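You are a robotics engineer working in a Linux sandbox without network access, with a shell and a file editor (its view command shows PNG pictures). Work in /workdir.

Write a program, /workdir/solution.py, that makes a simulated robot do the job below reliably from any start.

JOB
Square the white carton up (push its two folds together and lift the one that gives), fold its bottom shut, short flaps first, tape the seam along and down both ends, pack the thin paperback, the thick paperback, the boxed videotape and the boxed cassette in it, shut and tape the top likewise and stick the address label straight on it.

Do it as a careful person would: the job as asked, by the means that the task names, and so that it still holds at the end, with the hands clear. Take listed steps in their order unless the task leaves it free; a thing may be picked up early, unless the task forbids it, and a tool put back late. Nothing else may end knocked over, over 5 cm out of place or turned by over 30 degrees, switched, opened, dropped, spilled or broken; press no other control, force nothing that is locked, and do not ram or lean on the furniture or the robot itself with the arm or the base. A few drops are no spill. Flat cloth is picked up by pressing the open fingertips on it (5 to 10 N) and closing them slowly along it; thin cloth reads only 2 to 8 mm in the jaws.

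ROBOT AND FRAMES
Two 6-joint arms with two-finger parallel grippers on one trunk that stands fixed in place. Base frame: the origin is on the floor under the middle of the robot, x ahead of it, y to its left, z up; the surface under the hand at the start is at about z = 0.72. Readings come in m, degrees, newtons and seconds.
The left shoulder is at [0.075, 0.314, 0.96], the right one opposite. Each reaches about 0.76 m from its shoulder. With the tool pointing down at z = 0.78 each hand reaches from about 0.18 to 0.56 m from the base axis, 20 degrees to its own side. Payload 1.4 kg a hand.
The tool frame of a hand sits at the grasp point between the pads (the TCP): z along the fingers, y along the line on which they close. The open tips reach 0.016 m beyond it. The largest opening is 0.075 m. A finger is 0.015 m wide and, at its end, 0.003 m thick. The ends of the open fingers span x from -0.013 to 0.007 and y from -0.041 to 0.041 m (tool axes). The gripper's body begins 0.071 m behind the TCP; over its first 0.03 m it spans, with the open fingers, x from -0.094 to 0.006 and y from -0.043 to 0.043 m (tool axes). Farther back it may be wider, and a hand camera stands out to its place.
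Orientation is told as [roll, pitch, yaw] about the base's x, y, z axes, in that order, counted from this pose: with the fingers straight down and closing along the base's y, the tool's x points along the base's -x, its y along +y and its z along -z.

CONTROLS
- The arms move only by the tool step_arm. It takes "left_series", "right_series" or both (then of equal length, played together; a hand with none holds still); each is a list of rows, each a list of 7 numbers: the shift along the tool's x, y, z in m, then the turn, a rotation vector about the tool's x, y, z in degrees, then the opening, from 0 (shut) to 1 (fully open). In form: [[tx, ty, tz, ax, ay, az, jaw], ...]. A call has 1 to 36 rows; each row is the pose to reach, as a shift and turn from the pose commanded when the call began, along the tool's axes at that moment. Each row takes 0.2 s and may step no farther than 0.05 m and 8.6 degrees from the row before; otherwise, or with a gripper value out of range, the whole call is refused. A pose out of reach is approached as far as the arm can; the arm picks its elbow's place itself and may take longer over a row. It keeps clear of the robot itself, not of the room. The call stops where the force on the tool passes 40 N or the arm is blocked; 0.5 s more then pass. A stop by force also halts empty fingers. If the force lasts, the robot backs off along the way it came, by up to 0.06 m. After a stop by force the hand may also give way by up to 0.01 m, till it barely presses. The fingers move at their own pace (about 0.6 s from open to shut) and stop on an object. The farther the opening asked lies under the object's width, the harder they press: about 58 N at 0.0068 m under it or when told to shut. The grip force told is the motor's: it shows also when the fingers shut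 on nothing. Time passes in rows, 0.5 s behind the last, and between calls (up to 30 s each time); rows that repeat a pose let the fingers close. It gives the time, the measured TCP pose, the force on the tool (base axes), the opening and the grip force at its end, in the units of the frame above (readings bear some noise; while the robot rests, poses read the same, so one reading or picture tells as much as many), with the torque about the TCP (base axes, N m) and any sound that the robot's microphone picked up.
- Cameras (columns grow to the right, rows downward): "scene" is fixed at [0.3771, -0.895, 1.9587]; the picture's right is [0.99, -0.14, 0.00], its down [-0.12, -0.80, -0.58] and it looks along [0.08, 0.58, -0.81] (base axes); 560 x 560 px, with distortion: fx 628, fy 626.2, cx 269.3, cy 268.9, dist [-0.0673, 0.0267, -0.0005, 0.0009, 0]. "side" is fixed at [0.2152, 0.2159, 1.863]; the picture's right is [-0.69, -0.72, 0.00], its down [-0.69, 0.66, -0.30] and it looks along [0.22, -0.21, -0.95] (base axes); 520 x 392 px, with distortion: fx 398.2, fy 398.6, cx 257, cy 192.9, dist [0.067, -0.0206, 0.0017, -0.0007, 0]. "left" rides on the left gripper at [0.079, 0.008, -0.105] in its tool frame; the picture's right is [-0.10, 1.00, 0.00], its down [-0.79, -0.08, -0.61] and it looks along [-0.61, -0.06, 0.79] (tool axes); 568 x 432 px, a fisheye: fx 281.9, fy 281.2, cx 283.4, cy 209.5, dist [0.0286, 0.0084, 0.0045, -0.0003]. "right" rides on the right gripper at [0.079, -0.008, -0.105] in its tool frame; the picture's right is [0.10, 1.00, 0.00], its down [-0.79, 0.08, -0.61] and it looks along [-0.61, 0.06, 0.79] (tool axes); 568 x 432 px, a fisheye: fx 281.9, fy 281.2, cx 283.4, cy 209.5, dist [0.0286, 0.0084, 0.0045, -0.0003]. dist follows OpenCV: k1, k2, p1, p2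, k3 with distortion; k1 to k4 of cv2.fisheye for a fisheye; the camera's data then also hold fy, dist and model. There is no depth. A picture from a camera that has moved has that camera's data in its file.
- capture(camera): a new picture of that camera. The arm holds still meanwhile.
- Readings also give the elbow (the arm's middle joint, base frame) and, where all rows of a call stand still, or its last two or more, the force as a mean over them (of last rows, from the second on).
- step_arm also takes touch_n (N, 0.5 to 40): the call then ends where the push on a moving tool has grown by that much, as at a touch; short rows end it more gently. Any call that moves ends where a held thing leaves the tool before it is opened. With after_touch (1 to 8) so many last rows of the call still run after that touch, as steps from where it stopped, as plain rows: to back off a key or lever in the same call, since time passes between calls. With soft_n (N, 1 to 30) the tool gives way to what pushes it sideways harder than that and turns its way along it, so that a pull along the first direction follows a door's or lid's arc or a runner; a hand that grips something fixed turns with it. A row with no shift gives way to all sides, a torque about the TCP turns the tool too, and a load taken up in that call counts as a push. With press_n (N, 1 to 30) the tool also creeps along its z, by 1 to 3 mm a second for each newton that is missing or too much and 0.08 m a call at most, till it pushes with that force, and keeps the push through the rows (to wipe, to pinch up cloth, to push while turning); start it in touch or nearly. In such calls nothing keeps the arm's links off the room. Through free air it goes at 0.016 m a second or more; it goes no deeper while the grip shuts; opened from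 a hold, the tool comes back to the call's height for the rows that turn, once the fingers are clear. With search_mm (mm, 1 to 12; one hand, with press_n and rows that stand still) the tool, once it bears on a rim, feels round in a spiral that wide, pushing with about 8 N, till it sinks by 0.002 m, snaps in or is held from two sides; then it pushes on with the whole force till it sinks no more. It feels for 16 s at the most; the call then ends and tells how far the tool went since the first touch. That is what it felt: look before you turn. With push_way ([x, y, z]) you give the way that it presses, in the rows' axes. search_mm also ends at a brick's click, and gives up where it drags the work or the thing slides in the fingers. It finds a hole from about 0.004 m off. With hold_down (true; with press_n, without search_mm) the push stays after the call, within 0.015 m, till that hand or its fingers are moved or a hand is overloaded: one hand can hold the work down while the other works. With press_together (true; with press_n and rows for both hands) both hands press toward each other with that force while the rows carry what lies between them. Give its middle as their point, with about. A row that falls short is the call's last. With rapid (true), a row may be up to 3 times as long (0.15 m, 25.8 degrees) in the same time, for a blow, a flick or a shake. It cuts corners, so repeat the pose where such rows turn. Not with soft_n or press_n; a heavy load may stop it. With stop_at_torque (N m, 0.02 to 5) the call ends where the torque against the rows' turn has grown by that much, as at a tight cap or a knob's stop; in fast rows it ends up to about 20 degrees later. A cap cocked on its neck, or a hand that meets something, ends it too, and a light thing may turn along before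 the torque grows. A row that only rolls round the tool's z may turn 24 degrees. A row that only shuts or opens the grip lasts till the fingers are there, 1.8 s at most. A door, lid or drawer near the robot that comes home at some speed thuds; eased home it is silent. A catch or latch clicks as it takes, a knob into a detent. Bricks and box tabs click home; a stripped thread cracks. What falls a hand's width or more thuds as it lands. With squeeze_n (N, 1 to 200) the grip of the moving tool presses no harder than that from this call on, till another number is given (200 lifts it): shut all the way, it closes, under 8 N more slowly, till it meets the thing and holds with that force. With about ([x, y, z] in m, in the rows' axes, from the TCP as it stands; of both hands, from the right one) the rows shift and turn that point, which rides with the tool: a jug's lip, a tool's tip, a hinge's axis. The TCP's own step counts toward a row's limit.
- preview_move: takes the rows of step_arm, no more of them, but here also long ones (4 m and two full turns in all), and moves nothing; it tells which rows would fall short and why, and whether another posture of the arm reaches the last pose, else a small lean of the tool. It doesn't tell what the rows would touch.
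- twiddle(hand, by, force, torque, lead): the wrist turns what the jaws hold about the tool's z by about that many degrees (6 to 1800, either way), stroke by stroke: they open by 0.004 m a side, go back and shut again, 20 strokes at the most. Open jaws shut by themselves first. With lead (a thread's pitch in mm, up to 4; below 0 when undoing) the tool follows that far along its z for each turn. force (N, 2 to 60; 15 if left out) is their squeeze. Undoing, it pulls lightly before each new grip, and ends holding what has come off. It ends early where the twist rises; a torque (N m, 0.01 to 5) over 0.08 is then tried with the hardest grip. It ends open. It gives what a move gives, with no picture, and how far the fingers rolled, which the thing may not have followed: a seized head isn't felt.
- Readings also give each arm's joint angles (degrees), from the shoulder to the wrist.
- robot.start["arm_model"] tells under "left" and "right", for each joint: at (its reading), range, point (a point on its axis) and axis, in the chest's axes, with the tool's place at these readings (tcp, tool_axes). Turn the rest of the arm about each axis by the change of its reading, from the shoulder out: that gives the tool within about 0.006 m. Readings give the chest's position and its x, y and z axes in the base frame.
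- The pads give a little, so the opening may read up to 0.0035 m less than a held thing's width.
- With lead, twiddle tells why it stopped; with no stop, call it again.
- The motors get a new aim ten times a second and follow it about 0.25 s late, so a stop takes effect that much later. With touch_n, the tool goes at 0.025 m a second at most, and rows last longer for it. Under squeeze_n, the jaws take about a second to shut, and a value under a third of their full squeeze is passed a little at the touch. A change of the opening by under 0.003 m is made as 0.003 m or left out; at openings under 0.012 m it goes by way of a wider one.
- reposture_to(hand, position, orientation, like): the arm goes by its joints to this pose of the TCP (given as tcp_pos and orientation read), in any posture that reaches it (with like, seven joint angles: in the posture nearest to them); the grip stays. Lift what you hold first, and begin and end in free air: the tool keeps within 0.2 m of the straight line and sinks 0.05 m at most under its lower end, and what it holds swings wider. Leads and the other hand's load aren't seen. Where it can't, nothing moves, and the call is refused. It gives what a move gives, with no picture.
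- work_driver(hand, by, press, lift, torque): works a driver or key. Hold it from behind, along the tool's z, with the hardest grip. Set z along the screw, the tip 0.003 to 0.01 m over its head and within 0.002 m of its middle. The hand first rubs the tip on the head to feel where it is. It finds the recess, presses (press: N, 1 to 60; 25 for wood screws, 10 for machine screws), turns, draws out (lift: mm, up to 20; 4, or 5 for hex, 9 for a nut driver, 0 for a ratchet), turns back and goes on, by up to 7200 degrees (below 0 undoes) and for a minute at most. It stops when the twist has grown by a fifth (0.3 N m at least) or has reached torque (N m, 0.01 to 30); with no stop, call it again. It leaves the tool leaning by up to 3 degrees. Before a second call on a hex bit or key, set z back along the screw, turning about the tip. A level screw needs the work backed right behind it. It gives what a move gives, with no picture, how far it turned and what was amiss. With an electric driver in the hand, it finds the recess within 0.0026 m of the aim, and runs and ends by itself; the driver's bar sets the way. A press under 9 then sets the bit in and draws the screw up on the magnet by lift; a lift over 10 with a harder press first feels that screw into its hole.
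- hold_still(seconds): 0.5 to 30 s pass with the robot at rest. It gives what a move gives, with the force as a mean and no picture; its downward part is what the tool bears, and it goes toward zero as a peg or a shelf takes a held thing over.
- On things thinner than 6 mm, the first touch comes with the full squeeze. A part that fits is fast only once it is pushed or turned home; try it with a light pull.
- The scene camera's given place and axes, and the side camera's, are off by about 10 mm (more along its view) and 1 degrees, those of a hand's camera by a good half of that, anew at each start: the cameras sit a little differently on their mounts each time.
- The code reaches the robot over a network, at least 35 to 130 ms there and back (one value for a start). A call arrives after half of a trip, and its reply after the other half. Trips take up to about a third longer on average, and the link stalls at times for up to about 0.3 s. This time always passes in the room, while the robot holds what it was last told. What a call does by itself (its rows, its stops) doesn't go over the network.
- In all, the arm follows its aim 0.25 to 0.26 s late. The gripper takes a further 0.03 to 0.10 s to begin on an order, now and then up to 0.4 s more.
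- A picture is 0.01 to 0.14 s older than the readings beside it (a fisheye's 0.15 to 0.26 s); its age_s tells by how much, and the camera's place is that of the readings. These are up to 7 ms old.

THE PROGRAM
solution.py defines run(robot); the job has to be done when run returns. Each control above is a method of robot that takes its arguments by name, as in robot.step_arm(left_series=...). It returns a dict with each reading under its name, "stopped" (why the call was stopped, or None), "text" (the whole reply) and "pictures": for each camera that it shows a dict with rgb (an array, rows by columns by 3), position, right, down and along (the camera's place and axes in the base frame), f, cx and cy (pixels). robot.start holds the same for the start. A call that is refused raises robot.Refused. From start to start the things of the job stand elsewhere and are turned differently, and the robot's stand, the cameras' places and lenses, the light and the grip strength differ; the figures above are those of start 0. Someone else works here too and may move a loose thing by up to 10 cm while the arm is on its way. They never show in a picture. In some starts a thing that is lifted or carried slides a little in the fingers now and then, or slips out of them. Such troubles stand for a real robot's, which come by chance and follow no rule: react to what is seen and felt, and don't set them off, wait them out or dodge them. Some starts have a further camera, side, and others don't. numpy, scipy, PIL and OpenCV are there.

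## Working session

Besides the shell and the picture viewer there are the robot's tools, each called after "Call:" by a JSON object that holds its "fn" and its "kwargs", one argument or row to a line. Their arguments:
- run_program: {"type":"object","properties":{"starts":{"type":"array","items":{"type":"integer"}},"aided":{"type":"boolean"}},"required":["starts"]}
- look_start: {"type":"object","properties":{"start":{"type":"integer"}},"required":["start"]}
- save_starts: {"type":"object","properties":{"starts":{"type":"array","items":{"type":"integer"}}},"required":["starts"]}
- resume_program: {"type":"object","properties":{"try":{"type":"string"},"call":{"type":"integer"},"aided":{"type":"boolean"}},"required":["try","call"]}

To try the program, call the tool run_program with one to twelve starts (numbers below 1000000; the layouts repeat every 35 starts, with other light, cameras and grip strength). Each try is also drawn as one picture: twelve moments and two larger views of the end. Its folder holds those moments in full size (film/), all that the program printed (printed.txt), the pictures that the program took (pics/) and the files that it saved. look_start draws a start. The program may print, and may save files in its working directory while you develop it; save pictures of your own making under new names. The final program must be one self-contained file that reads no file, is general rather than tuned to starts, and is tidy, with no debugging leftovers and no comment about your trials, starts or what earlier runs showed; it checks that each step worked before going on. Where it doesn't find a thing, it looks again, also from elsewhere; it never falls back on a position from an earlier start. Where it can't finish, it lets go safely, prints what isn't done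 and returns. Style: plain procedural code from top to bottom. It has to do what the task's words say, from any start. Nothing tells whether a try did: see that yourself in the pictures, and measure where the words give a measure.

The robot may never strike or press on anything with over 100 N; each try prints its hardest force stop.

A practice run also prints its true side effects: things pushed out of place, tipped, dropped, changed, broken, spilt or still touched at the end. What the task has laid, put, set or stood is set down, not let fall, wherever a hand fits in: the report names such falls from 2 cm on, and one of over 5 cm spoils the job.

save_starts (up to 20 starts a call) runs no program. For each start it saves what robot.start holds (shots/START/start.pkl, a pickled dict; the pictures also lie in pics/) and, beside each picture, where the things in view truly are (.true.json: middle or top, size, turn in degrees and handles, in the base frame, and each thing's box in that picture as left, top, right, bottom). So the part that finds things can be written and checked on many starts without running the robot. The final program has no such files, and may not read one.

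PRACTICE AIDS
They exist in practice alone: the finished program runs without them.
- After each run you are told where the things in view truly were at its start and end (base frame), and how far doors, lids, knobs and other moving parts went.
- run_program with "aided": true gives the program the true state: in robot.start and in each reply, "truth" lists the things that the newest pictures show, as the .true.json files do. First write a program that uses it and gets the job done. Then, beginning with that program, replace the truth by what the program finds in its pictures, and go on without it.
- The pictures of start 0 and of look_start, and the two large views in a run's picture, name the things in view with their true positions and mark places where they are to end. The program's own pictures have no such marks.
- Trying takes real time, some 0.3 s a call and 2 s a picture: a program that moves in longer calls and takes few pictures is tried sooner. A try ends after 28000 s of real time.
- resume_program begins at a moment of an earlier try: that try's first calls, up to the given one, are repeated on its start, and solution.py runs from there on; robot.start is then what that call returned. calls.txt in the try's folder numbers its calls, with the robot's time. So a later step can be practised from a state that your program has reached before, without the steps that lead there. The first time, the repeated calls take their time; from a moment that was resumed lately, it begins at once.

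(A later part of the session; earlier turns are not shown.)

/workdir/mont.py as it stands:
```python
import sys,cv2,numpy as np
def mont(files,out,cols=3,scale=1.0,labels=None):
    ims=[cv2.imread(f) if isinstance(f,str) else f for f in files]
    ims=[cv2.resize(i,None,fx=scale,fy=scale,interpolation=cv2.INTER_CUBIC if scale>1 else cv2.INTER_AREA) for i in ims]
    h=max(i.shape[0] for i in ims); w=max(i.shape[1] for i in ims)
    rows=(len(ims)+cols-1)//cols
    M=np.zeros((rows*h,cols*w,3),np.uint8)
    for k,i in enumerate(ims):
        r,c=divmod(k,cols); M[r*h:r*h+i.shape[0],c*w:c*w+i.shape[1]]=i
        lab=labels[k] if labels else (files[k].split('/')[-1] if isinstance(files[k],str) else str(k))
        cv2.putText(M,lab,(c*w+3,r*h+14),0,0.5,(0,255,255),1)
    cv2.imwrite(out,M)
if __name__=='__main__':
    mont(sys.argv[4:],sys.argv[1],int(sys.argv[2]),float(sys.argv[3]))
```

View /workdir/v/a.png

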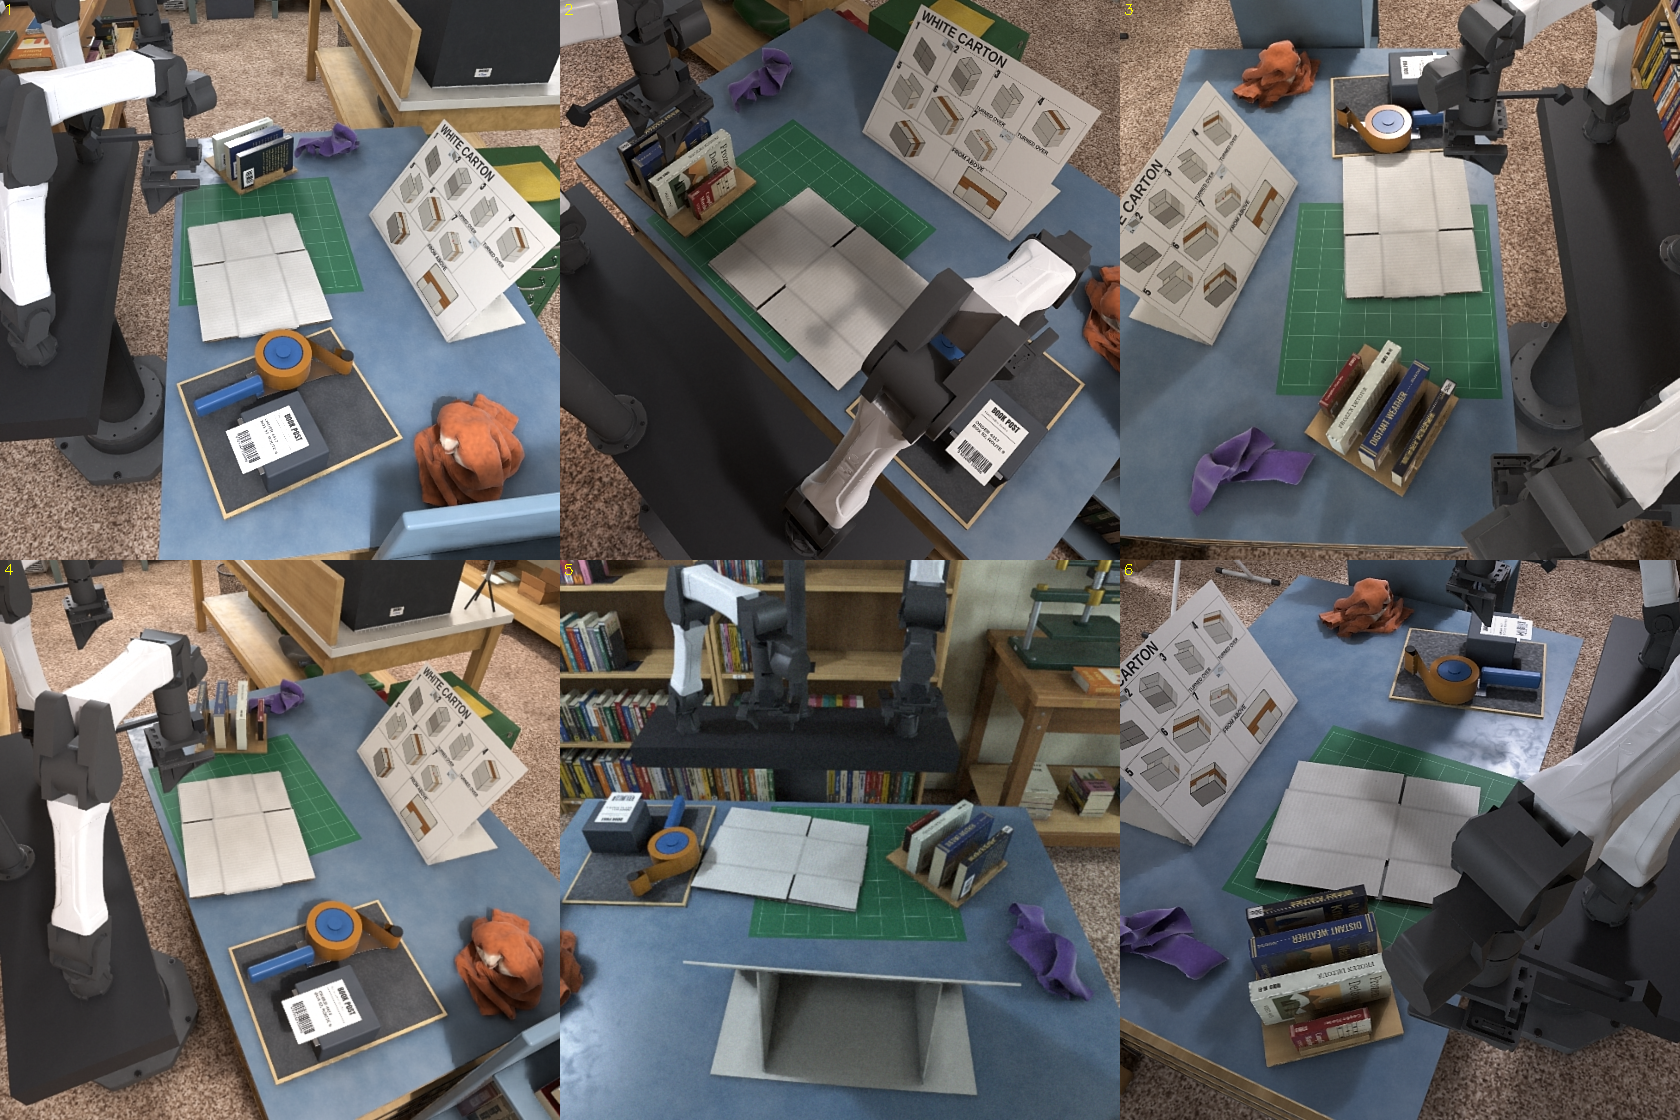

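View /workdir/v/b.png

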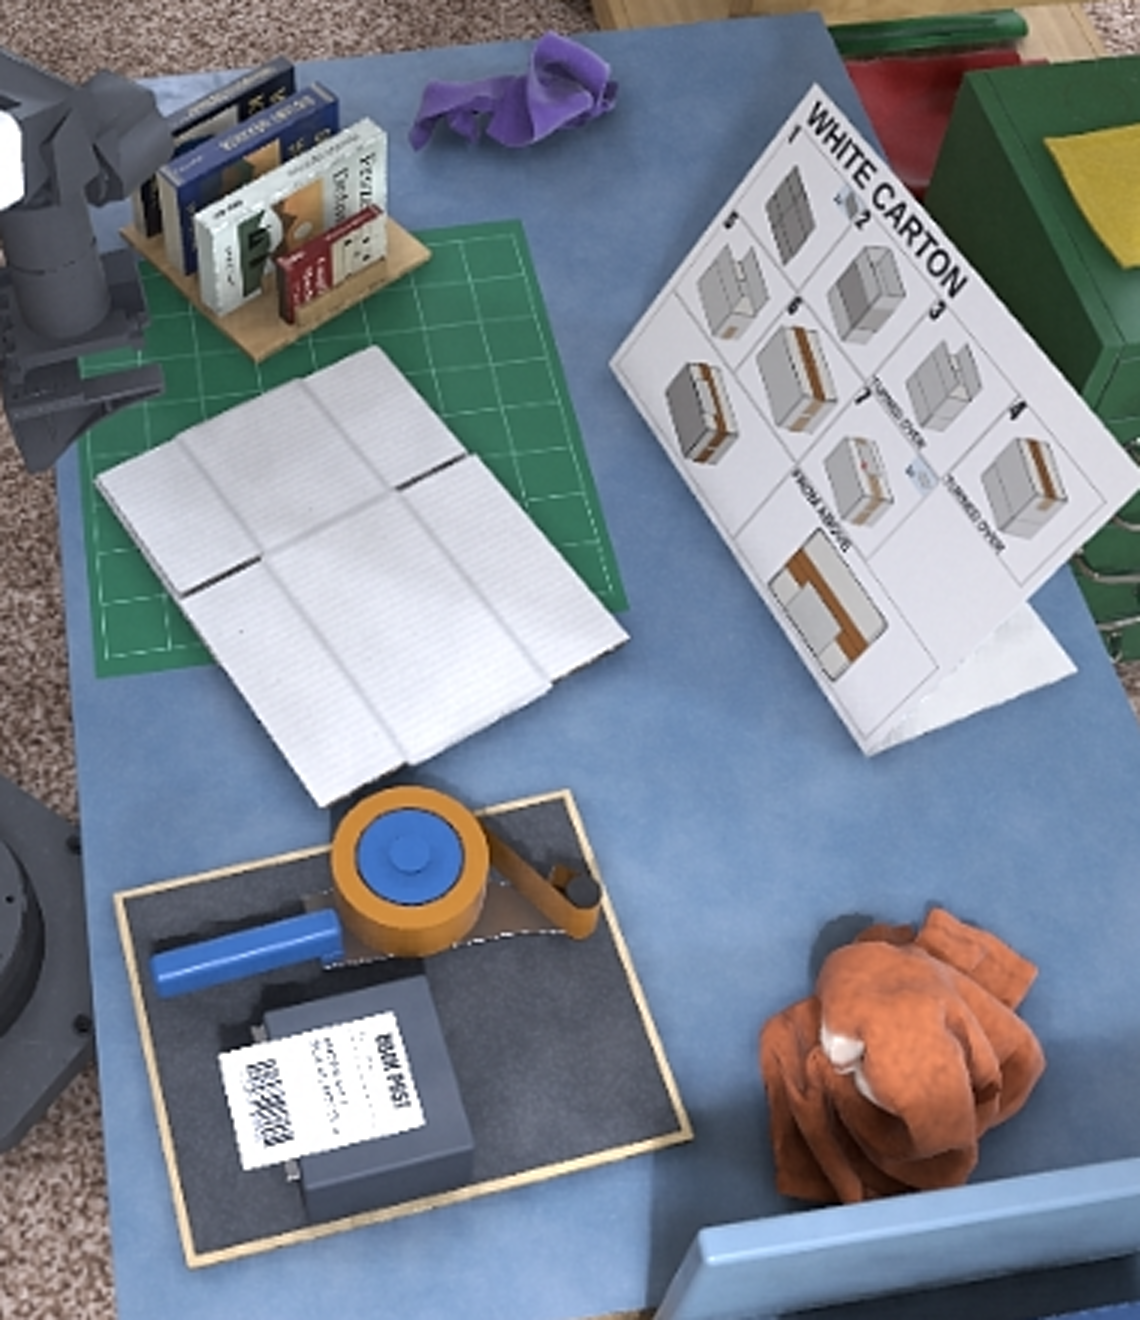

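```bash
cd /workdir; python3 -c "
from mont import *
i=cv2.imread('shots/2/pics/000_scene.png')[0:250,290:560]
cv2.imwrite('v/b.png',cv2.resize(i,None,fx=5,fy=5,interpolation=cv2.INTER_CUBIC))
"
python3 - <<'E'
import json,os,pickle
import numpy as np
for s in [9,32]:
    T={}
    for c in ['scene','right','left','side']:
        p=f'shots/{s}/pics/000_{c}.true.json'
        if os.path.exists(p):
            for t in json.load(open(p))['things']: T.setdefault(t['name'],t)
    for n,t in T.items():
        if 'carton' in n: print(s,{k:v for k,v in t.items() if k!='box'})
print()
for s in range(40):
    T={}
    for c in ['scene','right','left','side']:
        p=f'shots/{s}/pics/000_{c}.true.json'
        if os.path.exists(p):
            for t in json.load(open(p))['things']: T.setdefault(t['name'],t)
    d=pickle.load(open(f'shots/{s}/start.pkl','rb'))
    ins=T['white carton inside']; v=T['boxed videotape']; l=T['address label']
    print(s,'side' in d['pictures'],'cart',ins['top'][:2],ins['yaw'],'video',v['centre'][:2],v['yaw'],'label',l['centre'][:2],l['yaw'],[n for n in T if 'carton' not in n and n not in ('thin paperback','thick paperback','boxed videotape','boxed cassette','address label','order rack','blue tape gun','label feeder','taping board')])
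E
```

```text
9 {'name': 'white carton', 'centre': [0.495, 0.045, 0.722], 'size': [0.22, 0.126, 0.004], 'yaw': -90.0, 'tilt': 0, 'foot_top_z': [0.72, 0.723]}
9 {'name': 'white carton inside', 'top': [0.437, 0.045, 0.798], 'size': [0.208, 0.138], 'yaw': -90.0}
9 {'name': 'white carton back bottom flap', 'centre': [0.393, -0.105, 0.731], 'handles': [[0.363, -0.141, 0.731]], 'moves': 'turns', 'axis': [0.0, -1.0, 0.0], 'pivot': [0.431, -0.105, 0.731], 'now': 0.0, 'shut_open': [90.0, 0.0]}
9 {'name': 'white carton front bottom flap', 'centre': [0.393, 0.045, 0.722], 'handles': [[0.363, 0.081, 0.722]], 'moves': 'turns', 'axis': [0.0, 1.0, 0.0], 'pivot': [0.431, 0.045, 0.722], 'now': 0.0, 'shut_open': [90.0, 0.0]}
9 {'name': 'white carton left bottom flap', 'centre': [0.397, 0.08, 0.728], 'handles': [[0.367, 0.056, 0.729]], 'moves': 'turns', 'axis': [0.0, -1.0, 0.03], 'pivot': [0.435, 0.08, 0.728], 'now': 0.0, 'shut_open': [90.0, 0.0]}
9 {'name': 'white carton back wall', 'centre': [0.494, -0.105, 0.731], 'moves': 'turns', 'axis': [-1.0, 0.0, 0.0], 'pivot': [0.494, -0.215, 0.729], 'now': 178.0, 'shut_open': [90.0, 0.0]}
9 {'name': 'white carton left wall', 'centre': [0.495, 0.08, 0.728], 'moves': 'turns', 'axis': [-1.0, 0.0, 0.0], 'pivot': [0.495, 0.005, 0.729], 'now': 2.0, 'shut_open': [90.0, 0.0]}
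9 {'name': 'white carton back top flap', 'centre': [0.596, -0.105, 0.731], 'handles': [[0.626, -0.105, 0.731]], 'moves': 'turns', 'axis': [0.0, 1.0, 0.0], 'pivot': [0.558, -0.105, 0.731], 'now': 0.0, 'shut_open': [90.0, 0.0]}
9 {'name': 'white carton front top flap', 'centre': [0.596, 0.045, 0.722], 'handles': [[0.626, 0.045, 0.722]], 'moves': 'turns', 'axis': [0.0, -1.0, 0.0], 'pivot': [0.558, 0.045, 0.722], 'now': 0.0, 'shut_open': [90.0, 0.0]}
9 {'name': 'white carton left top flap', 'centre': [0.592, 0.08, 0.728], 'handles': [[0.622, 0.08, 0.728]], 'moves': 'turns', 'axis': [0.0, 1.0, -0.03], 'pivot': [0.554, 0.08, 0.728], 'now': 0.0, 'shut_open': [90.0, 0.0]}
32 {'name': 'white carton', 'centre': [0.445, 0.045, 0.722], 'size': [0.22, 0.126, 0.004], 'yaw': -90.0, 'tilt': 0, 'foot_top_z': [0.72, 0.723]}
32 {'name': 'white carton inside', 'top': [0.387, 0.045, 0.798], 'size': [0.208, 0.138], 'yaw': -90.0}
32 {'name': 'white carton back bottom flap', 'centre': [0.343, -0.105, 0.731], 'handles': [[0.313, -0.141, 0.731]], 'moves': 'turns', 'axis': [0.0, -1.0, 0.0], 'pivot': [0.381, -0.105, 0.731], 'now': 0.0, 'shut_open': [90.0, 0.0]}
32 {'name': 'white carton front bottom flap', 'centre': [0.343, 0.045, 0.722], 'handles': [[0.313, 0.081, 0.722]], 'moves': 'turns', 'axis': [0.0, 1.0, 0.0], 'pivot': [0.381, 0.045, 0.722], 'now': 0.0, 'shut_open': [90.0, 0.0]}
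32 {'name': 'white carton right bottom flap', 'centre': [0.347, -0.14, 0.724], 'handles': [[0.317, -0.116, 0.724]], 'moves': 'turns', 'axis': [0.0, 1.0, -0.03], 'pivot': [0.385, -0.14, 0.724], 'now': -0.0, 'shut_open': [90.0, 0.0]}
32 {'name': 'white carton left bottom flap', 'centre': [0.347, 0.08, 0.728], 'handles': [[0.317, 0.056, 0.729]], 'moves': 'turns', 'axis': [0.0, -1.0, 0.03], 'pivot': [0.385, 0.08, 0.728], 'now': 0.0, 'shut_open': [90.0, 0.0]}
32 {'name': 'white carton back wall', 'centre': [0.444, -0.105, 0.731], 'moves': 'turns', 'axis': [-1.0, 0.0, 0.0], 'pivot': [0.444, -0.215, 0.729], 'now': 178.0, 'shut_open': [90.0, 0.0]}
32 {'name': 'white carton right wall', 'centre': [0.444, -0.14, 0.724], 'moves': 'turns', 'axis': [-1.0, 0.0, 0.0], 'pivot': [0.444, -0.065, 0.723], 'now': 2.0, 'shut_open': [90.0, 0.0]}
32 {'name': 'white carton left wall', 'centre': [0.445, 0.08, 0.728], 'moves': 'turns', 'axis': [-1.0, 0.0, 0.0], 'pivot': [0.445, 0.005, 0.729], 'now': 2.0, 'shut_open': [90.0, 0.0]}
32 {'name': 'white carton back top flap', 'centre': [0.546, -0.105, 0.731], 'handles': [[0.576, -0.105, 0.731]], 'moves': 'turns', 'axis': [0.0, 1.0, 0.0], 'pivot': [0.508, -0.105, 0.731], 'now': 0.0, 'shut_open': [90.0, 0.0]}

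0 True cart [0.409, 0.016] -67.0 video [0.488, 0.302] -59.0 label [0.405, -0.487] -84.0 []
1 True cart [0.389, 0.045] -84.0 video [0.463, 0.435] 118.0 label [0.443, -0.47] -72.0 []
2 True cart [0.337, 0.095] -90.0 video [0.358, 0.359] -88.0 label [0.345, -0.398] -90.0 []
3 True cart [0.395, -0.092] -86.0 video [0.527, 0.249] -31.0 label [0.419, -0.56] -85.0 []
4 True cart [0.397, 0.113] -101.0 video [0.581, 0.388] -22.0 label [0.398, -0.471] -92.0 []
5 True cart [0.372, 0.08] -99.0 video [0.404, 0.354] -137.0 label [0.346, -0.41] -90.0 []
6 True cart [0.393, 0.145] 13.0 video [0.392, 0.539] 126.0 label [0.381, -0.376] -79.0 ['orange t-shirt']
7 True cart [0.452, 0.054] -103.0 video [0.583, 0.363] -113.0 label [0.457, -0.455] -86.0 []
8 True cart [0.349, 0.119] -94.0 video [0.424, 0.416] 143.0 label [0.395, -0.394] -92.0 []
9 True cart [0.437, 0.045] -90.0 video [0.561, 0.331] -132.0 label [0.445, -0.448] -90.0 []
10 True cart [0.373, 0.024] -74.0 video [0.403, 0.357] 103.0 label [0.387, -0.458] -89.0 []
11 True cart [0.402, 0.034] -54.0 video [0.451, 0.317] -76.0 label [0.436, -0.452] -84.0 []
12 True cart [0.437, 0.045] -90.0 video [0.565, 0.312] -94.0 label [0.445, -0.448] -90.0 []
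13 True cart [0.455, 0.15] -64.0 video [0.431, 0.432] -13.0 label [0.424, -0.37] -88.0 []
14 True cart [0.43, 0.032] -80.0 video [0.509, 0.327] -178.0 label [0.44, -0.452] -87.0 []
15 True cart [0.433, 0.111] -65.0 video [0.35, 0.395] -179.0 label [0.397, -0.404] -92.0 []
16 True cart [0.339, 0.07] -79.0 video [0.495, 0.338] -17.0 label [0.439, -0.511] -81.0 []
17 True cart [0.359, 0.138] -89.0 video [0.414, 0.451] 132.0 label [0.365, -0.434] -88.0 []
18 True cart [0.428, 0.026] -106.0 video [0.554, 0.256] -173.0 label [0.459, -0.506] -89.0 []
19 True cart [0.387, -0.055] -90.0 video [0.477, 0.288] 1.0 label [0.395, -0.548] -90.0 []
20 True cart [0.419, 0.033] -98.0 video [0.467, 0.307] -131.0 label [0.409, -0.456] -90.0 []
21 True cart [0.434, 0.148] -118.0 video [0.46, 0.449] 18.0 label [0.426, -0.405] -85.0 []
22 True cart [0.451, 0.062] -88.0 video [0.512, 0.337] 98.0 label [0.405, -0.451] -88.0 []
23 True cart [0.434, -0.043] -65.0 video [0.534, 0.298] 116.0 label [0.388, -0.53] -91.0 []
24 True cart [0.46, 0.143] -71.0 video [0.57, 0.495] 113.0 label [0.455, -0.408] -88.0 []
25 True cart [0.333, -0.025] -93.0 video [0.475, 0.239] -60.0 label [0.354, -0.523] -84.0 []
26 True cart [0.4, 0.049] -75.0 video [0.44, 0.319] -15.0 label [0.394, -0.455] -89.0 []
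27 True cart [0.389, 0.062] -84.0 video [0.42, 0.39] 88.0 label [0.485, -0.428] -80.0 []
28 True cart [0.379, 0.115] -90.0 video [0.509, 0.403] -121.0 label [0.468, -0.427] -84.0 []
29 True cart [0.385, 0.112] -62.0 video [0.422, 0.403] 11.0 label [0.391, -0.41] -90.0 []
30 True cart [0.447, -0.051] -99.0 video [0.455, 0.336] 110.0 label [0.444, -0.567] -94.0 []
31 True cart [0.433, 0.055] -65.0 video [0.526, 0.358] 17.0 label [0.434, -0.424] -80.0 []
32 True cart [0.387, 0.045] -90.0 video [0.443, 0.327] -64.0 label [0.395, -0.448] -90.0 []
33 True cart [0.437, 0.045] -90.0 video [0.521, 0.363] 148.0 label [0.445, -0.448] -90.0 []
34 True cart [0.419, -0.034] -3.0 video [0.375, 0.294] -170.0 label [0.402, -0.511] -87.0 []
35 True cart [0.409, 0.016] -67.0 video [0.488, 0.302] -59.0 label [0.405, -0.487] -84.0 []
36 True cart [0.389, 0.045] -84.0 video [0.463, 0.435] 118.0 label [0.443, -0.47] -72.0 []
37 True cart [0.337, 0.095] -90.0 video [0.358, 0.359] -88.0 label [0.345, -0.398] -90.0 []
38 True cart [0.395, -0.092] -86.0 video [0.527, 0.249] -31.0 label [0.419, -0.56] -85.0 []
39 True cart [0.397, 0.113] -101.0 video [0.581, 0.388] -22.0 label [0.398, -0.471] -92.0 []
```

View /workdir/v/b.png

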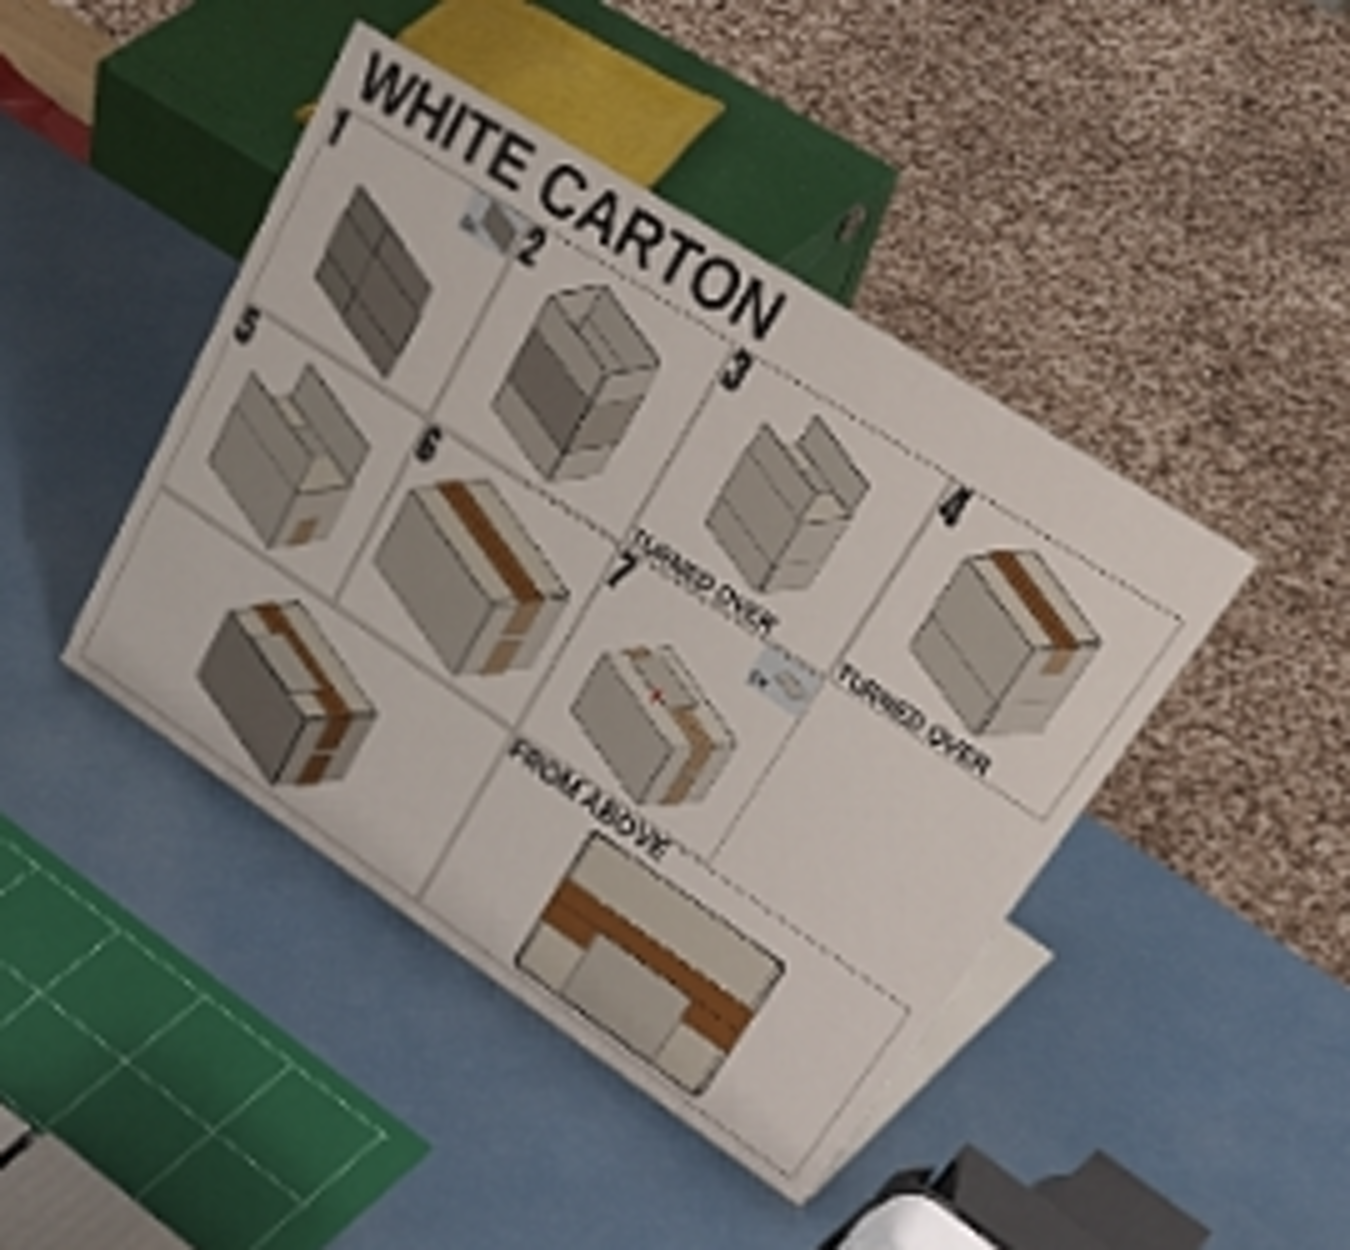

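```bash
cd /workdir; mkdir -p src exp; cat > src/base.py <<'E'
import math
import numpy as np
import cv2
from scipy.spatial.transform import Rotation, Slerp
from scipy.optimize import least_squares

HANDS = ("left", "right")
DOWN = np.diag([-1.0, 1.0, -1.0])
EX, EY, EZ = np.eye(3)
TABLE = 0.72
S = {}


def vec(*a):
    return np.array(a, float)


def unit(v):
    v = np.asarray(v, float)
    return v / np.linalg.norm(v)


def rot(axis, deg):
    return Rotation.from_rotvec(unit(axis) * math.radians(deg)).as_matrix()


def rotvec(R):
    return np.degrees(Rotation.from_matrix(R).as_rotvec())


def from_rpy(rpy):
    return Rotation.from_euler("xyz", rpy, degrees=True).as_matrix() @ DOWN


def to_rpy(R):
    return Rotation.from_matrix(R @ DOWN).as_euler("xyz", degrees=True)


def axes(z, x=None, y=None):
    """Tool axes from the fingers' direction and a wish for the tool's x or y."""
    z = unit(z)
    if x is not None:
        y = unit(np.cross(z, x))
    else:
        y = unit(np.asarray(y, float) - z * np.dot(y, z))
    return np.column_stack([np.cross(y, z), y, z])


# ---------------------------------------------------------------- arm model

JOINTS = [0, 1, 3, 4, 5, 6]


def load_arms(start):
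    chest = np.array(start["chest position"])
    A = np.array(start["chest axes"]).T
    for h in HANDS:
        m = start["arm_model"][h]
        U, _, V = np.linalg.svd(A @ np.array(m["tool_axes"]).T)
        S[h] = dict(at=np.array(m["at"])[JOINTS], range=np.array(m["range"])[JOINTS],
                    point=chest + np.array(m["point"])[JOINTS] @ A.T,
                    axis=np.array([unit(A @ m["axis"][j]) for j in JOINTS]),
                    tcp=chest + A @ m["tcp"], tool=U @ V)


def forward(h, q):
    """TCP, tool axes, joint points and joint axes at the joint angles q."""
    m = S[h]
    R, t = np.eye(3), np.zeros(3)
    points, dirs = [], []
    for a, c, d in zip(m["axis"], m["point"], np.radians(q - m["at"])):
        points.append(R @ c + t)
        dirs.append(R @ a)
        J = cv2.Rodrigues(a * d)[0]
        t = t + R @ (c - J @ c)
        R = R @ J
    return R @ m["tcp"] + t, R @ m["tool"], np.array(points), np.array(dirs)


def inverse(h, p, R, q=None):
    """Joint angles for a pose, and the least room (degrees) left to a joint's limit; below 0 if out of reach."""
    m = S[h]
    q = np.array(m["at"] if q is None else q, float)
    lo, hi = m["range"].T
    for _ in range(60):
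        pc, Rc, points, dirs = forward(h, q)
        e = np.r_[p - pc, 0.3 * cv2.Rodrigues(R @ Rc.T)[0].ravel()]
        if np.linalg.norm(e) < 2e-4:
            return q, float(min((q - lo).min(), (hi - q).min()))
        J = np.vstack([np.cross(dirs, pc - points).T, 0.3 * dirs.T])
        dq = np.degrees(J.T @ np.linalg.solve(J @ J.T + 2e-4 * np.eye(6), e))
        q = np.clip(q + dq * min(1.0, 25 / np.abs(dq).max()), lo - 40, hi + 40)
    return q, -99.0
E
cat > src/move.py <<'E'


# ---------------------------------------------------------------- moving

def note(r):
    S["last"] = r
    for h in HANDS:
        if h + "_tcp_pos" in r:
            S[h]["p"] = np.array(r[h + "_tcp_pos"])
            S[h]["R"] = from_rpy(r[h + "_orientation"])
            S[h]["q"] = np.array(r[h + "_joint angles"])[JOINTS]
            S[h]["width"] = r[h + "_width"]
            S[h]["force"] = np.array(r[h + "_wrist_force"])
    return r


def begin(robot):
    S["robot"] = robot
    load_arms(robot.start)
    note(robot.start)
    for h in HANDS:
        S[h]["aim"] = (S[h]["p"].copy(), S[h]["R"].copy())
        S[h]["jaw"] = min(1.0, S[h]["width"] / 0.075)


def blend(a, b, t):
    return a[0] + t * (b[0] - a[0]), a[1] @ Rotation.from_rotvec(t * Rotation.from_matrix(a[1].T @ b[1]).as_rotvec()).as_matrix()


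def play(tracks, **options):
    """Runs rows of absolute (position, axes, jaw) for one or both hands."""
    n = len(next(iter(tracks.values())))
    for k in range(0, n, 36):
        series = {}
        for h, track in tracks.items():
            p0, R0 = S[h]["aim"]
            series[h + "_series"] = [[float(v) for v in np.r_[R0.T @ (p - p0), rotvec(R0.T @ R), jaw]]
                                     for p, R, jaw in track[k:k + 36]]
        r = note(S["robot"].step_arm(**series, **options))
        for h, track in tracks.items():
            p, R, S[h]["jaw"] = track[k:k + 36][-1]
            S[h]["aim"] = (S[h]["p"].copy(), S[h]["R"].copy()) if r["stopped"] else (p, R)
        if r["stopped"]:
            break
    return r


def go(left=None, right=None, step=0.03, turn=7.0, rest=0, **options):
    """Moves through lists of way points (position, axes, jaw); None keeps a part as it is."""
    ways = {h: w if isinstance(w, list) else [w] for h, w in (("left", left), ("right", right)) if w is not None}
    now = {h: (*S[h]["aim"], S[h]["jaw"]) for h in ways}
    tracks = {h: [] for h in ways}
    for k in range(max(len(w) for w in ways.values())):
        to = {}
        for h, w in ways.items():
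            given = (tuple(w[k]) + (None, None))[:3] if k < len(w) else (None, None, None)
            to[h] = tuple(old if new is None else new for old, new in zip(now[h], given))
        n = max(max(1, math.ceil(np.linalg.norm(to[h][0] - now[h][0]) / step - 1e-6),
                    math.ceil(np.linalg.norm(rotvec(now[h][1].T @ to[h][1])) / turn - 1e-6)) for h in ways)
        for h in ways:
            tracks[h] += [(*blend(now[h], to[h], (i + 1) / n), to[h][2]) for i in range(n)]
        now = to
    for h in ways:
        tracks[h] += [now[h]] * rest
    return play(tracks, **options)
E
cat > src/dbg.py <<'E'


# ---------------------------------------------------------------- debugging
import pickle as _pickle
np.set_printoptions(precision=4, suppress=True, linewidth=200)
_shots = [0]


def show(tag, hands=HANDS):
    r = S["last"]
    out = f"[{tag}] t={r.get('time')} stop={r.get('stopped')}"
    for h in hands:
        m = S[h]
        out += f"\n   {h[0]} p={m['p']} err={np.round((m['p'] - m['aim'][0]) * 1000, 1)} rerr={np.round(rotvec(m['R'] @ m['aim'][1].T), 1)} F={m['force']} w={m['width']} q={np.round(m['q'])}"
    print(out)


def snap(cam, tag=""):
    r = note(S["robot"].capture(camera=cam))
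    _shots[0] += 1
    _pickle.dump(r, open(f"s{_shots[0]:02d}_{tag}_{cam}.pkl", "wb"))
    return r


def truth(r=None):
    r = r or S["last"]
    t = r.get("truth")
    if isinstance(t, dict):
        t = t.get("things", t)
    return {x["name"]: x for x in t} if t else {}
E
cat > mk.sh <<'E'
#!/bin/bash
# usage: mk.sh exp/file.py [more src names]
f=$1; shift
cat src/base.py src/move.py > solution.py
for s in "$@"; do cat src/$s.py >> solution.py; done
cat src/dbg.py $f >> solution.py
python3 -c "import ast;ast.parse(open('solution.py').read())"
E
chmod +x mk.sh
cat > exp/e1.py <<'E'


def run(robot):
    begin(robot)
    print(type(robot.start.get("truth")), str(robot.start.get("truth"))[:300])
    h = "right"
    def view(target, d, dist, tag, x=None):
        # put camera at dist from target, looking along d
        cam = vec(0.079, -0.008, -0.105); along = unit([-0.61, 0.06, 0.79])
        d = unit(d)
        best = None
        for a in range(0, 360, 10):
            R0 = axes(d, x=rot(d, a) @ np.cross(d, [0.1, 0.9, 0.3]))
            R = R0 @ axes(along, x=EX).T
            p = target - d * dist - R @ cam
            q, room = inverse(h, p, R)
            score = min(room, 25) + 100 * min(p[2] - 0.86, 0) * 5 - 0.02 * np.abs(q - S[h]["q"]).sum()
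            if best is None or score > best[0]:
                best = (score, p, R, q, room)
        print(tag, best[0], best[1], best[3], best[4])
        if best[4] < 2 or best[1][2] < 0.84:
            return
        q = best[3]
        try:
            r = note(robot.reposture_to(hand=h, position=list(best[1]), orientation=list(to_rpy(best[2])), like=[q[0], q[1], 0, q[2], q[3], q[4], q[5]]))
        except robot.Refused as e:
            print("refused", e); return
        S[h]["aim"] = (best[1], best[2])
        show(tag, [h])
        snap(h, tag)
    r = go(right=(vec(0.40, -0.28, 0.95), DOWN))
    print(r["text"]); print(r.keys(), r["pictures"].keys())
    show("a")
    r = snap("right", "a"); print(r["text"]); print(r.keys())
    view(vec(0.50, -0.30, 0.76), (0, 0, -1), 0.25, "top")
    view(vec(0.60, -0.31, 0.76), (0.2, 0, -1), 0.2, "nose")
    view(vec(0.60, -0.31, 0.76), (0.3, 0.7, -0.7), 0.22, "under")
    view(vec(0.60, -0.31, 0.76), (0.3, -0.7, -0.7), 0.22, "over")
    view(vec(0.42, -0.33, 0.76), (0.0, 0.5, -0.8), 0.22, "handle")
    view(vec(0.43, -0.448, 0.80), (0.8, 0, -0.6), 0.22, "label")
    view(vec(0.43, -0.448, 0.80), (0.4, -0.7, -0.5), 0.22, "label2")
    view(vec(0.75, 0.0, 0.86), (0.8, 0.1, -0.5), 0.3, "card")
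    print(truth().keys())
E
./mk.sh exp/e1.py
```

```text
(no output)
```

Call:
{"fn": "run_program", "kwargs": {
  "starts": [9],
  "aided": true
}}

```text
start 9: the program ran to its end; ended at 10 s after 10 calls; force stops 0; side effects: none; picture: runs/003_start9/film.png
truly, at the start (base frame, m): white carton middle [0.495, 0.045, 0.722], turned -90.0 degrees; thin paperback middle [0.639, 0.417, 0.782], turned -132.0 degrees; white carton inside top [0.437, 0.045, 0.798], turned -90.0 degrees; thick paperback middle [0.601, 0.375, 0.783], turned -132.0 degrees; boxed videotape middle [0.561, 0.331, 0.78], turned -132.0 degrees; boxed cassette middle [0.525, 0.292, 0.763], turned -132.0 degrees; address label middle [0.445, -0.448, 0.803], turned -90.0 degrees; white carton back bottom flap middle [0.393, -0.105, 0.731], turned to 0.0 degrees (shut 90.0, open 0.0); white carton front bottom flap middle [0.393, 0.045, 0.722], turned to 0.0 degrees (shut 90.0, open 0.0); white carton left bottom flap middle [0.397, 0.08, 0.728], turned to 0.0 degrees (shut 90.0, open 0.0); white carton back wall middle [0.494, -0.105, 0.731], turned to 178.0 degrees (shut 90.0, open 0.0); white carton left wall middle [0.495, 0.08, 0.728], turned to 2.0 degrees (shut 90.0, open 0.0); white carton back top flap middle [0.596, -0.105, 0.731], turned to 0.0 degrees (shut 90.0, open 0.0); white carton front top flap middle [0.596, 0.045, 0.722], turned to 0.0 degrees (shut 90.0, open 0.0); white carton left top flap middle [0.592, 0.08, 0.728], turned to 0.0 degrees (shut 90.0, open 0.0); blue tape gun middle [0.508, -0.306, 0.757], turned 2.0 degrees
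truly, at the end (base frame, m): white carton middle [0.495, 0.045, 0.722], turned -90.0 degrees; thin paperback middle [0.639, 0.417, 0.782], turned -132.0 degrees; white carton inside top [0.437, 0.045, 0.798], turned -90.0 degrees; thick paperback middle [0.601, 0.375, 0.783], turned -132.0 degrees; boxed videotape middle [0.561, 0.331, 0.78], turned -132.0 degrees; boxed cassette middle [0.525, 0.292, 0.763], turned -132.0 degrees; address label middle [0.445, -0.448, 0.803], turned -90.0 degrees; white carton back top flap middle [0.596, -0.105, 0.731], turned to 0.0 degrees (shut 90.0, open 0.0); white carton front top flap middle [0.596, 0.045, 0.722], turned to 0.0 degrees (shut 90.0, open 0.0); white carton left top flap middle [0.592, 0.08, 0.728], turned to 0.0 degrees (shut 90.0, open 0.0); white carton back wall middle [0.494, -0.105, 0.731], turned to 178.0 degrees (shut 90.0, open 0.0); white carton left wall middle [0.495, 0.08, 0.728], turned to 2.0 degrees (shut 90.0, open 0.0); white carton back bottom flap middle [0.393, -0.105, 0.731], turned to 0.0 degrees (shut 90.0, open 0.0); white carton front bottom flap middle [0.393, 0.045, 0.722], turned to 0.0 degrees (shut 90.0, open 0.0); white carton left bottom flap middle [0.397, 0.08, 0.728], turned to 0.0 degrees (shut 90.0, open 0.0); blue tape gun middle [0.508, -0.306, 0.757], turned 2.0 degrees
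truly, parts that move: white carton back bottom flap turns from 90 (shut) to 0 (open) degrees: 0 at the start, 0 to 0 on the way, 0 at the end; white carton front bottom flap turns from 90 (shut) to 0 (open) degrees: 0 at the start, 0 to 0 on the way, 0 at the end; white carton left bottom flap turns from 90 (shut) to 0 (open) degrees: 0 at the start, 0 to 0 on the way, 0 at the end; white carton back wall turns from 90 (shut) to 0 (open) degrees: 178 at the start, 178 to 178 on the way, 178 at the end; white carton left wall turns from 90 (shut) to 0 (open) degrees: 2 at the start, 2 to 2 on the way, 2 at the end; white carton back top flap turns from 90 (shut) to 0 (open) degrees: 0 at the start, 0 to 0 on the way, 0 at the end; white carton front top flap turns from 90 (shut) to 0 (open) degrees: 0 at the start, 0 to 0 on the way, 0 at the end; white carton left top flap turns from 90 (shut) to 0 (open) degrees: 0 at the start, 0 to 0 on the way, 0 at the end
elbow', "right joints allow a turn about the tool's z of", 'chest position', 'chest axes', 'truth', 'pictures']) dict_keys([])
[a] t=2.4 stop=None
   l p=[0.2216 0.5059 0.9946] err=[0.  0.1 0. ] rerr=[0. 0. 0.] F=[-1.2  0.  -0.1] w=0.0749 q=[-45.   4.  98.  78.  90. -44.]
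   r p=[ 0.3979 -0.2796  0.9506] err=[-2.1  0.4  0.6] rerr=[ 0.1  0.3 -1.3] F=[-5.  -0.4 -1.6] w=0.0749 q=[ 3. 25. 81. 74. 90.  4.]
taken
dict_keys(['stopped', 'text', 'taken', 'truth', 'pictures'])
top 21.616343172161884 [ 0.5001 -0.3016  0.8784] [ 17.684   45.9978  77.8838  61.4539 127.4791 -75.6597] 26.54609103459059
[top] t=4.0 stop=None
   r p=[ 0.4932 -0.2996  0.8748] err=[-6.9  2.  -3.6] rerr=[ 2.4 -0.9 -3.1] F=[-5.9 -2.8  0.5] w=0.0749 q=[ 18.  46.  78.  62. 125. -72.]
nose 7.271694101339282 [ 0.5866 -0.3116  0.827 ] [ 14.1743  65.1995  54.6789  54.5141 130.237  -75.6179] 33.485910618148424
under 2.2820483444727993 [ 0.5744 -0.371   0.8186] [ -5.1391  46.395   78.2696  37.074   83.3686 -83.9615] 34.038529241272045
over -0.24771086208570292 [ 0.5746 -0.249   0.8187] [ 2.8788 48.9006 72.7848 44.2252 96.2955 87.7937] 30.206327550535704
handle 10.17353578033151 [ 0.4195 -0.3782  0.8341] [ -2.9009  33.79    96.2837  55.2262  95.6938 -79.5695] 32.77384085902613
label 16.59371811864908 [ 0.3587 -0.4493  0.8522] [ -7.5945   6.6526 144.8524  -6.2803 117.4191 -54.0989] 30.147602302797537
[label] t=6.5 stop=None
   r p=[ 0.3516 -0.4497  0.8499] err=[-7.1 -0.4 -2.3] rerr=[-0.8  3.1  0.2] F=[ 3.  0. -1.] w=0.0749 q=[ -7.   7. 144.  -4. 118. -55.]
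label2 14.253750682521078 [ 0.3935 -0.3817  0.8456] [-21.8708   2.8333 144.6858  -2.3093  87.5804  71.9073] 30.31417748601328
[label2] t=8.2 stop=None
   r p=[ 0.3923 -0.3851  0.8437] err=[-1.2 -3.4 -1.9] rerr=[-2.6  0.5  2. ] F=[ 1.5 -0.3 -3.3] w=0.0749 q=[-22.   3. 145.  -3.  88.  69.]
card 20.790073686728014 [ 0.6077 -0.0161  0.9486] [16.1986 46.4409 72.5213 10.0033 60.4497 84.5245] 33.47550110361229
[card] t=10.2 stop=None
   r p=[ 0.6109 -0.0174  0.9519] err=[ 3.2 -1.3  3.3] rerr=[-0.9 -1.7 -0.3] F=[-8.5 -1.5  0.5] w=0.0749 q=[16. 46. 73.  9. 62. 84.]
dict_keys(['white carton', 'thin paperback', 'white carton inside', 'thick paperback', 'boxed videotape', 'boxed cassette', 'address label', 'white carton back top flap', 'white carton front top flap', 'white carton left top flap', 'white carton back wall', 'white carton left wall', 'white carton back bottom flap', 'white carton front bottom flap', 'white carton left bottom flap', 'blue tape gun'])
```

```bash
cd /workdir; ls runs/003_start9 runs/003_start9/pics runs/003_start9/film; head -c 2200 runs/003_start9/printed.txt; cat runs/003_start9/calls.txt; python3 mont.py v/a.png 2 1.5 runs/003_start9/pics/*right.png
```

```text
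runs/003_start9:
calls.txt
film
film.png
pics
printed.txt
s01_a_right.pkl
s02_top_right.pkl
s03_label_right.pkl
s04_label2_right.pkl
s05_card_right.pkl
solution.py

runs/003_start9/film:
00_0s.png
01_0s.png
02_0s.png
03_7s.png
04_7s.png
05_7s.png
06_7s.png
07_7s.png
08_7s.png
09_10s.png
10_10s.png
11_10s.png

runs/003_start9/pics:
000_left.json
000_left.png
000_right.json
000_right.png
000_scene.json
000_scene.png
000_side.json
000_side.png
002_right.json
002_right.png
004_right.json
004_right.png
007_right.json
007_right.png
009_right.json
009_right.png
011_right.json
011_right.png
<class 'list'> [{'name': 'white carton', 'centre': [0.495, 0.045, 0.722], 'size': [0.22, 0.126, 0.004], 'yaw': -90.0, 'tilt': 0, 'foot_top_z': [0.72, 0.723]}, {'name': 'thin paperback', 'centre': [0.639, 0.417, 0.782], 'size': [0.108, 0.176, 0.02], 'yaw': -132.0, 'tilt': 90, 'foot_top_z': [0.728, 0.836]}, {'name':
time: 2.4
left_tcp_pos: [0.2216, 0.5059, 0.9946]
left_orientation: [0.8, -0.1, 0.5]
left_wrist_force: [-1.2, 0.0, -0.1]
left_wrist_torque: [0.03, -0.03, -0.01]
left_width: 0.0749
left_grasp_force: 0.1
left_joint angles: [-44.8, 3.6, 0.0, 97.6, 78.2, 90.5, -44.4]
left_elbow: [0.086, 0.3259, 1.223]
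right_tcp_pos: [0.3979, -0.2796, 0.9506]
right_orientation: [0.1, 0.3, -1.3]
right_wrist_force: [-5.0, -0.4, -1.6]
right_wrist_torque: [0.0, 0.04, -0.06]
right_width: 0.0749
right_grasp_force: 0.1
right_joint angles: [2.8, 25.0, 0.0, 80.8, 74.5, 89.9, 4.1]
right_elbow: [0.1911, -0.2932, 1.1989]
right joints allow a turn about the tool's z of: [120.0, -120.0]
chest position: [-0.0001, -0.0001, 0.96]
chest axes: [[1.0, 0.0, 0.0], [0.0, 1.0, 0.0], [0.0, 0.0, 1.0]]
dict_keys(['stopped', 'text', 'time', 'left_tcp_pos', 'left_orientation', 'left_wrist_force', 'left_wrist_torque', 'left_width', 'left_grasp_force', 'left_joint angles', 'left_elbow', 'right_tcp_pos', 'right_orientation', 'right_wrist_force', 'right_wrist_torque', 'right_width', 'right_grasp_force', 'right_joint angles', 'right_elbow', "right joints allow a turn about the tool's z of", 'chest position', 'chest axes', 'truth', 'pictures']) dict_keys([])
[a] t=2.4 stop=None
   l p=[0.2216 0.5059 0.9946] err=[0.  0.1 0. ] rerr=[0. 0. 0.] F=[-1.2  0.  -0.1] w=0.0749 q=[-45.   4.  98.  78.  90. -44.]
   r p=[ 0.3979 -0.2796  0.9506] err=[-2.1  0.4  0.6] rerr=[ 0.1  0.3 -1.3] F=[-5.  -0.4 -1.6] w=0.0749 q=[ 3. 25. 81. 74. 90.  4.]
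taken
dict_keys(['stopped', 'text', 'taken', 'truth', 'pictures'])
top 21.616343172161884 [ 0.5001 -0.3016  0.8784] [ 17.684   45.9978  77.8838  61.4539 127.4791 -75.6597] 26.54609103459059
[top] t=4.0 stop=None
   r p=[ 0.4932 -0.2996  0.8748] err=[-6.9  2.  -3.6] rerr=[ 2.4 -0.9 -3.1] F=[-5.9 -2.8  0.5] w=0.0749 q=[ 18.  46.  78.  62. 125. -72.]
nose 7.271694101339282 [ 0.5866 -0.1 2.4 s step_arm
2 2.5 s capture
3 4.0 s reposture_to
4 4.0 s capture
5 6.5 s reposture_to
6 6.6 s capture
7 8.2 s reposture_to
8 8.3 s capture
9 10.2 s reposture_to
10 10.3 s capture
```

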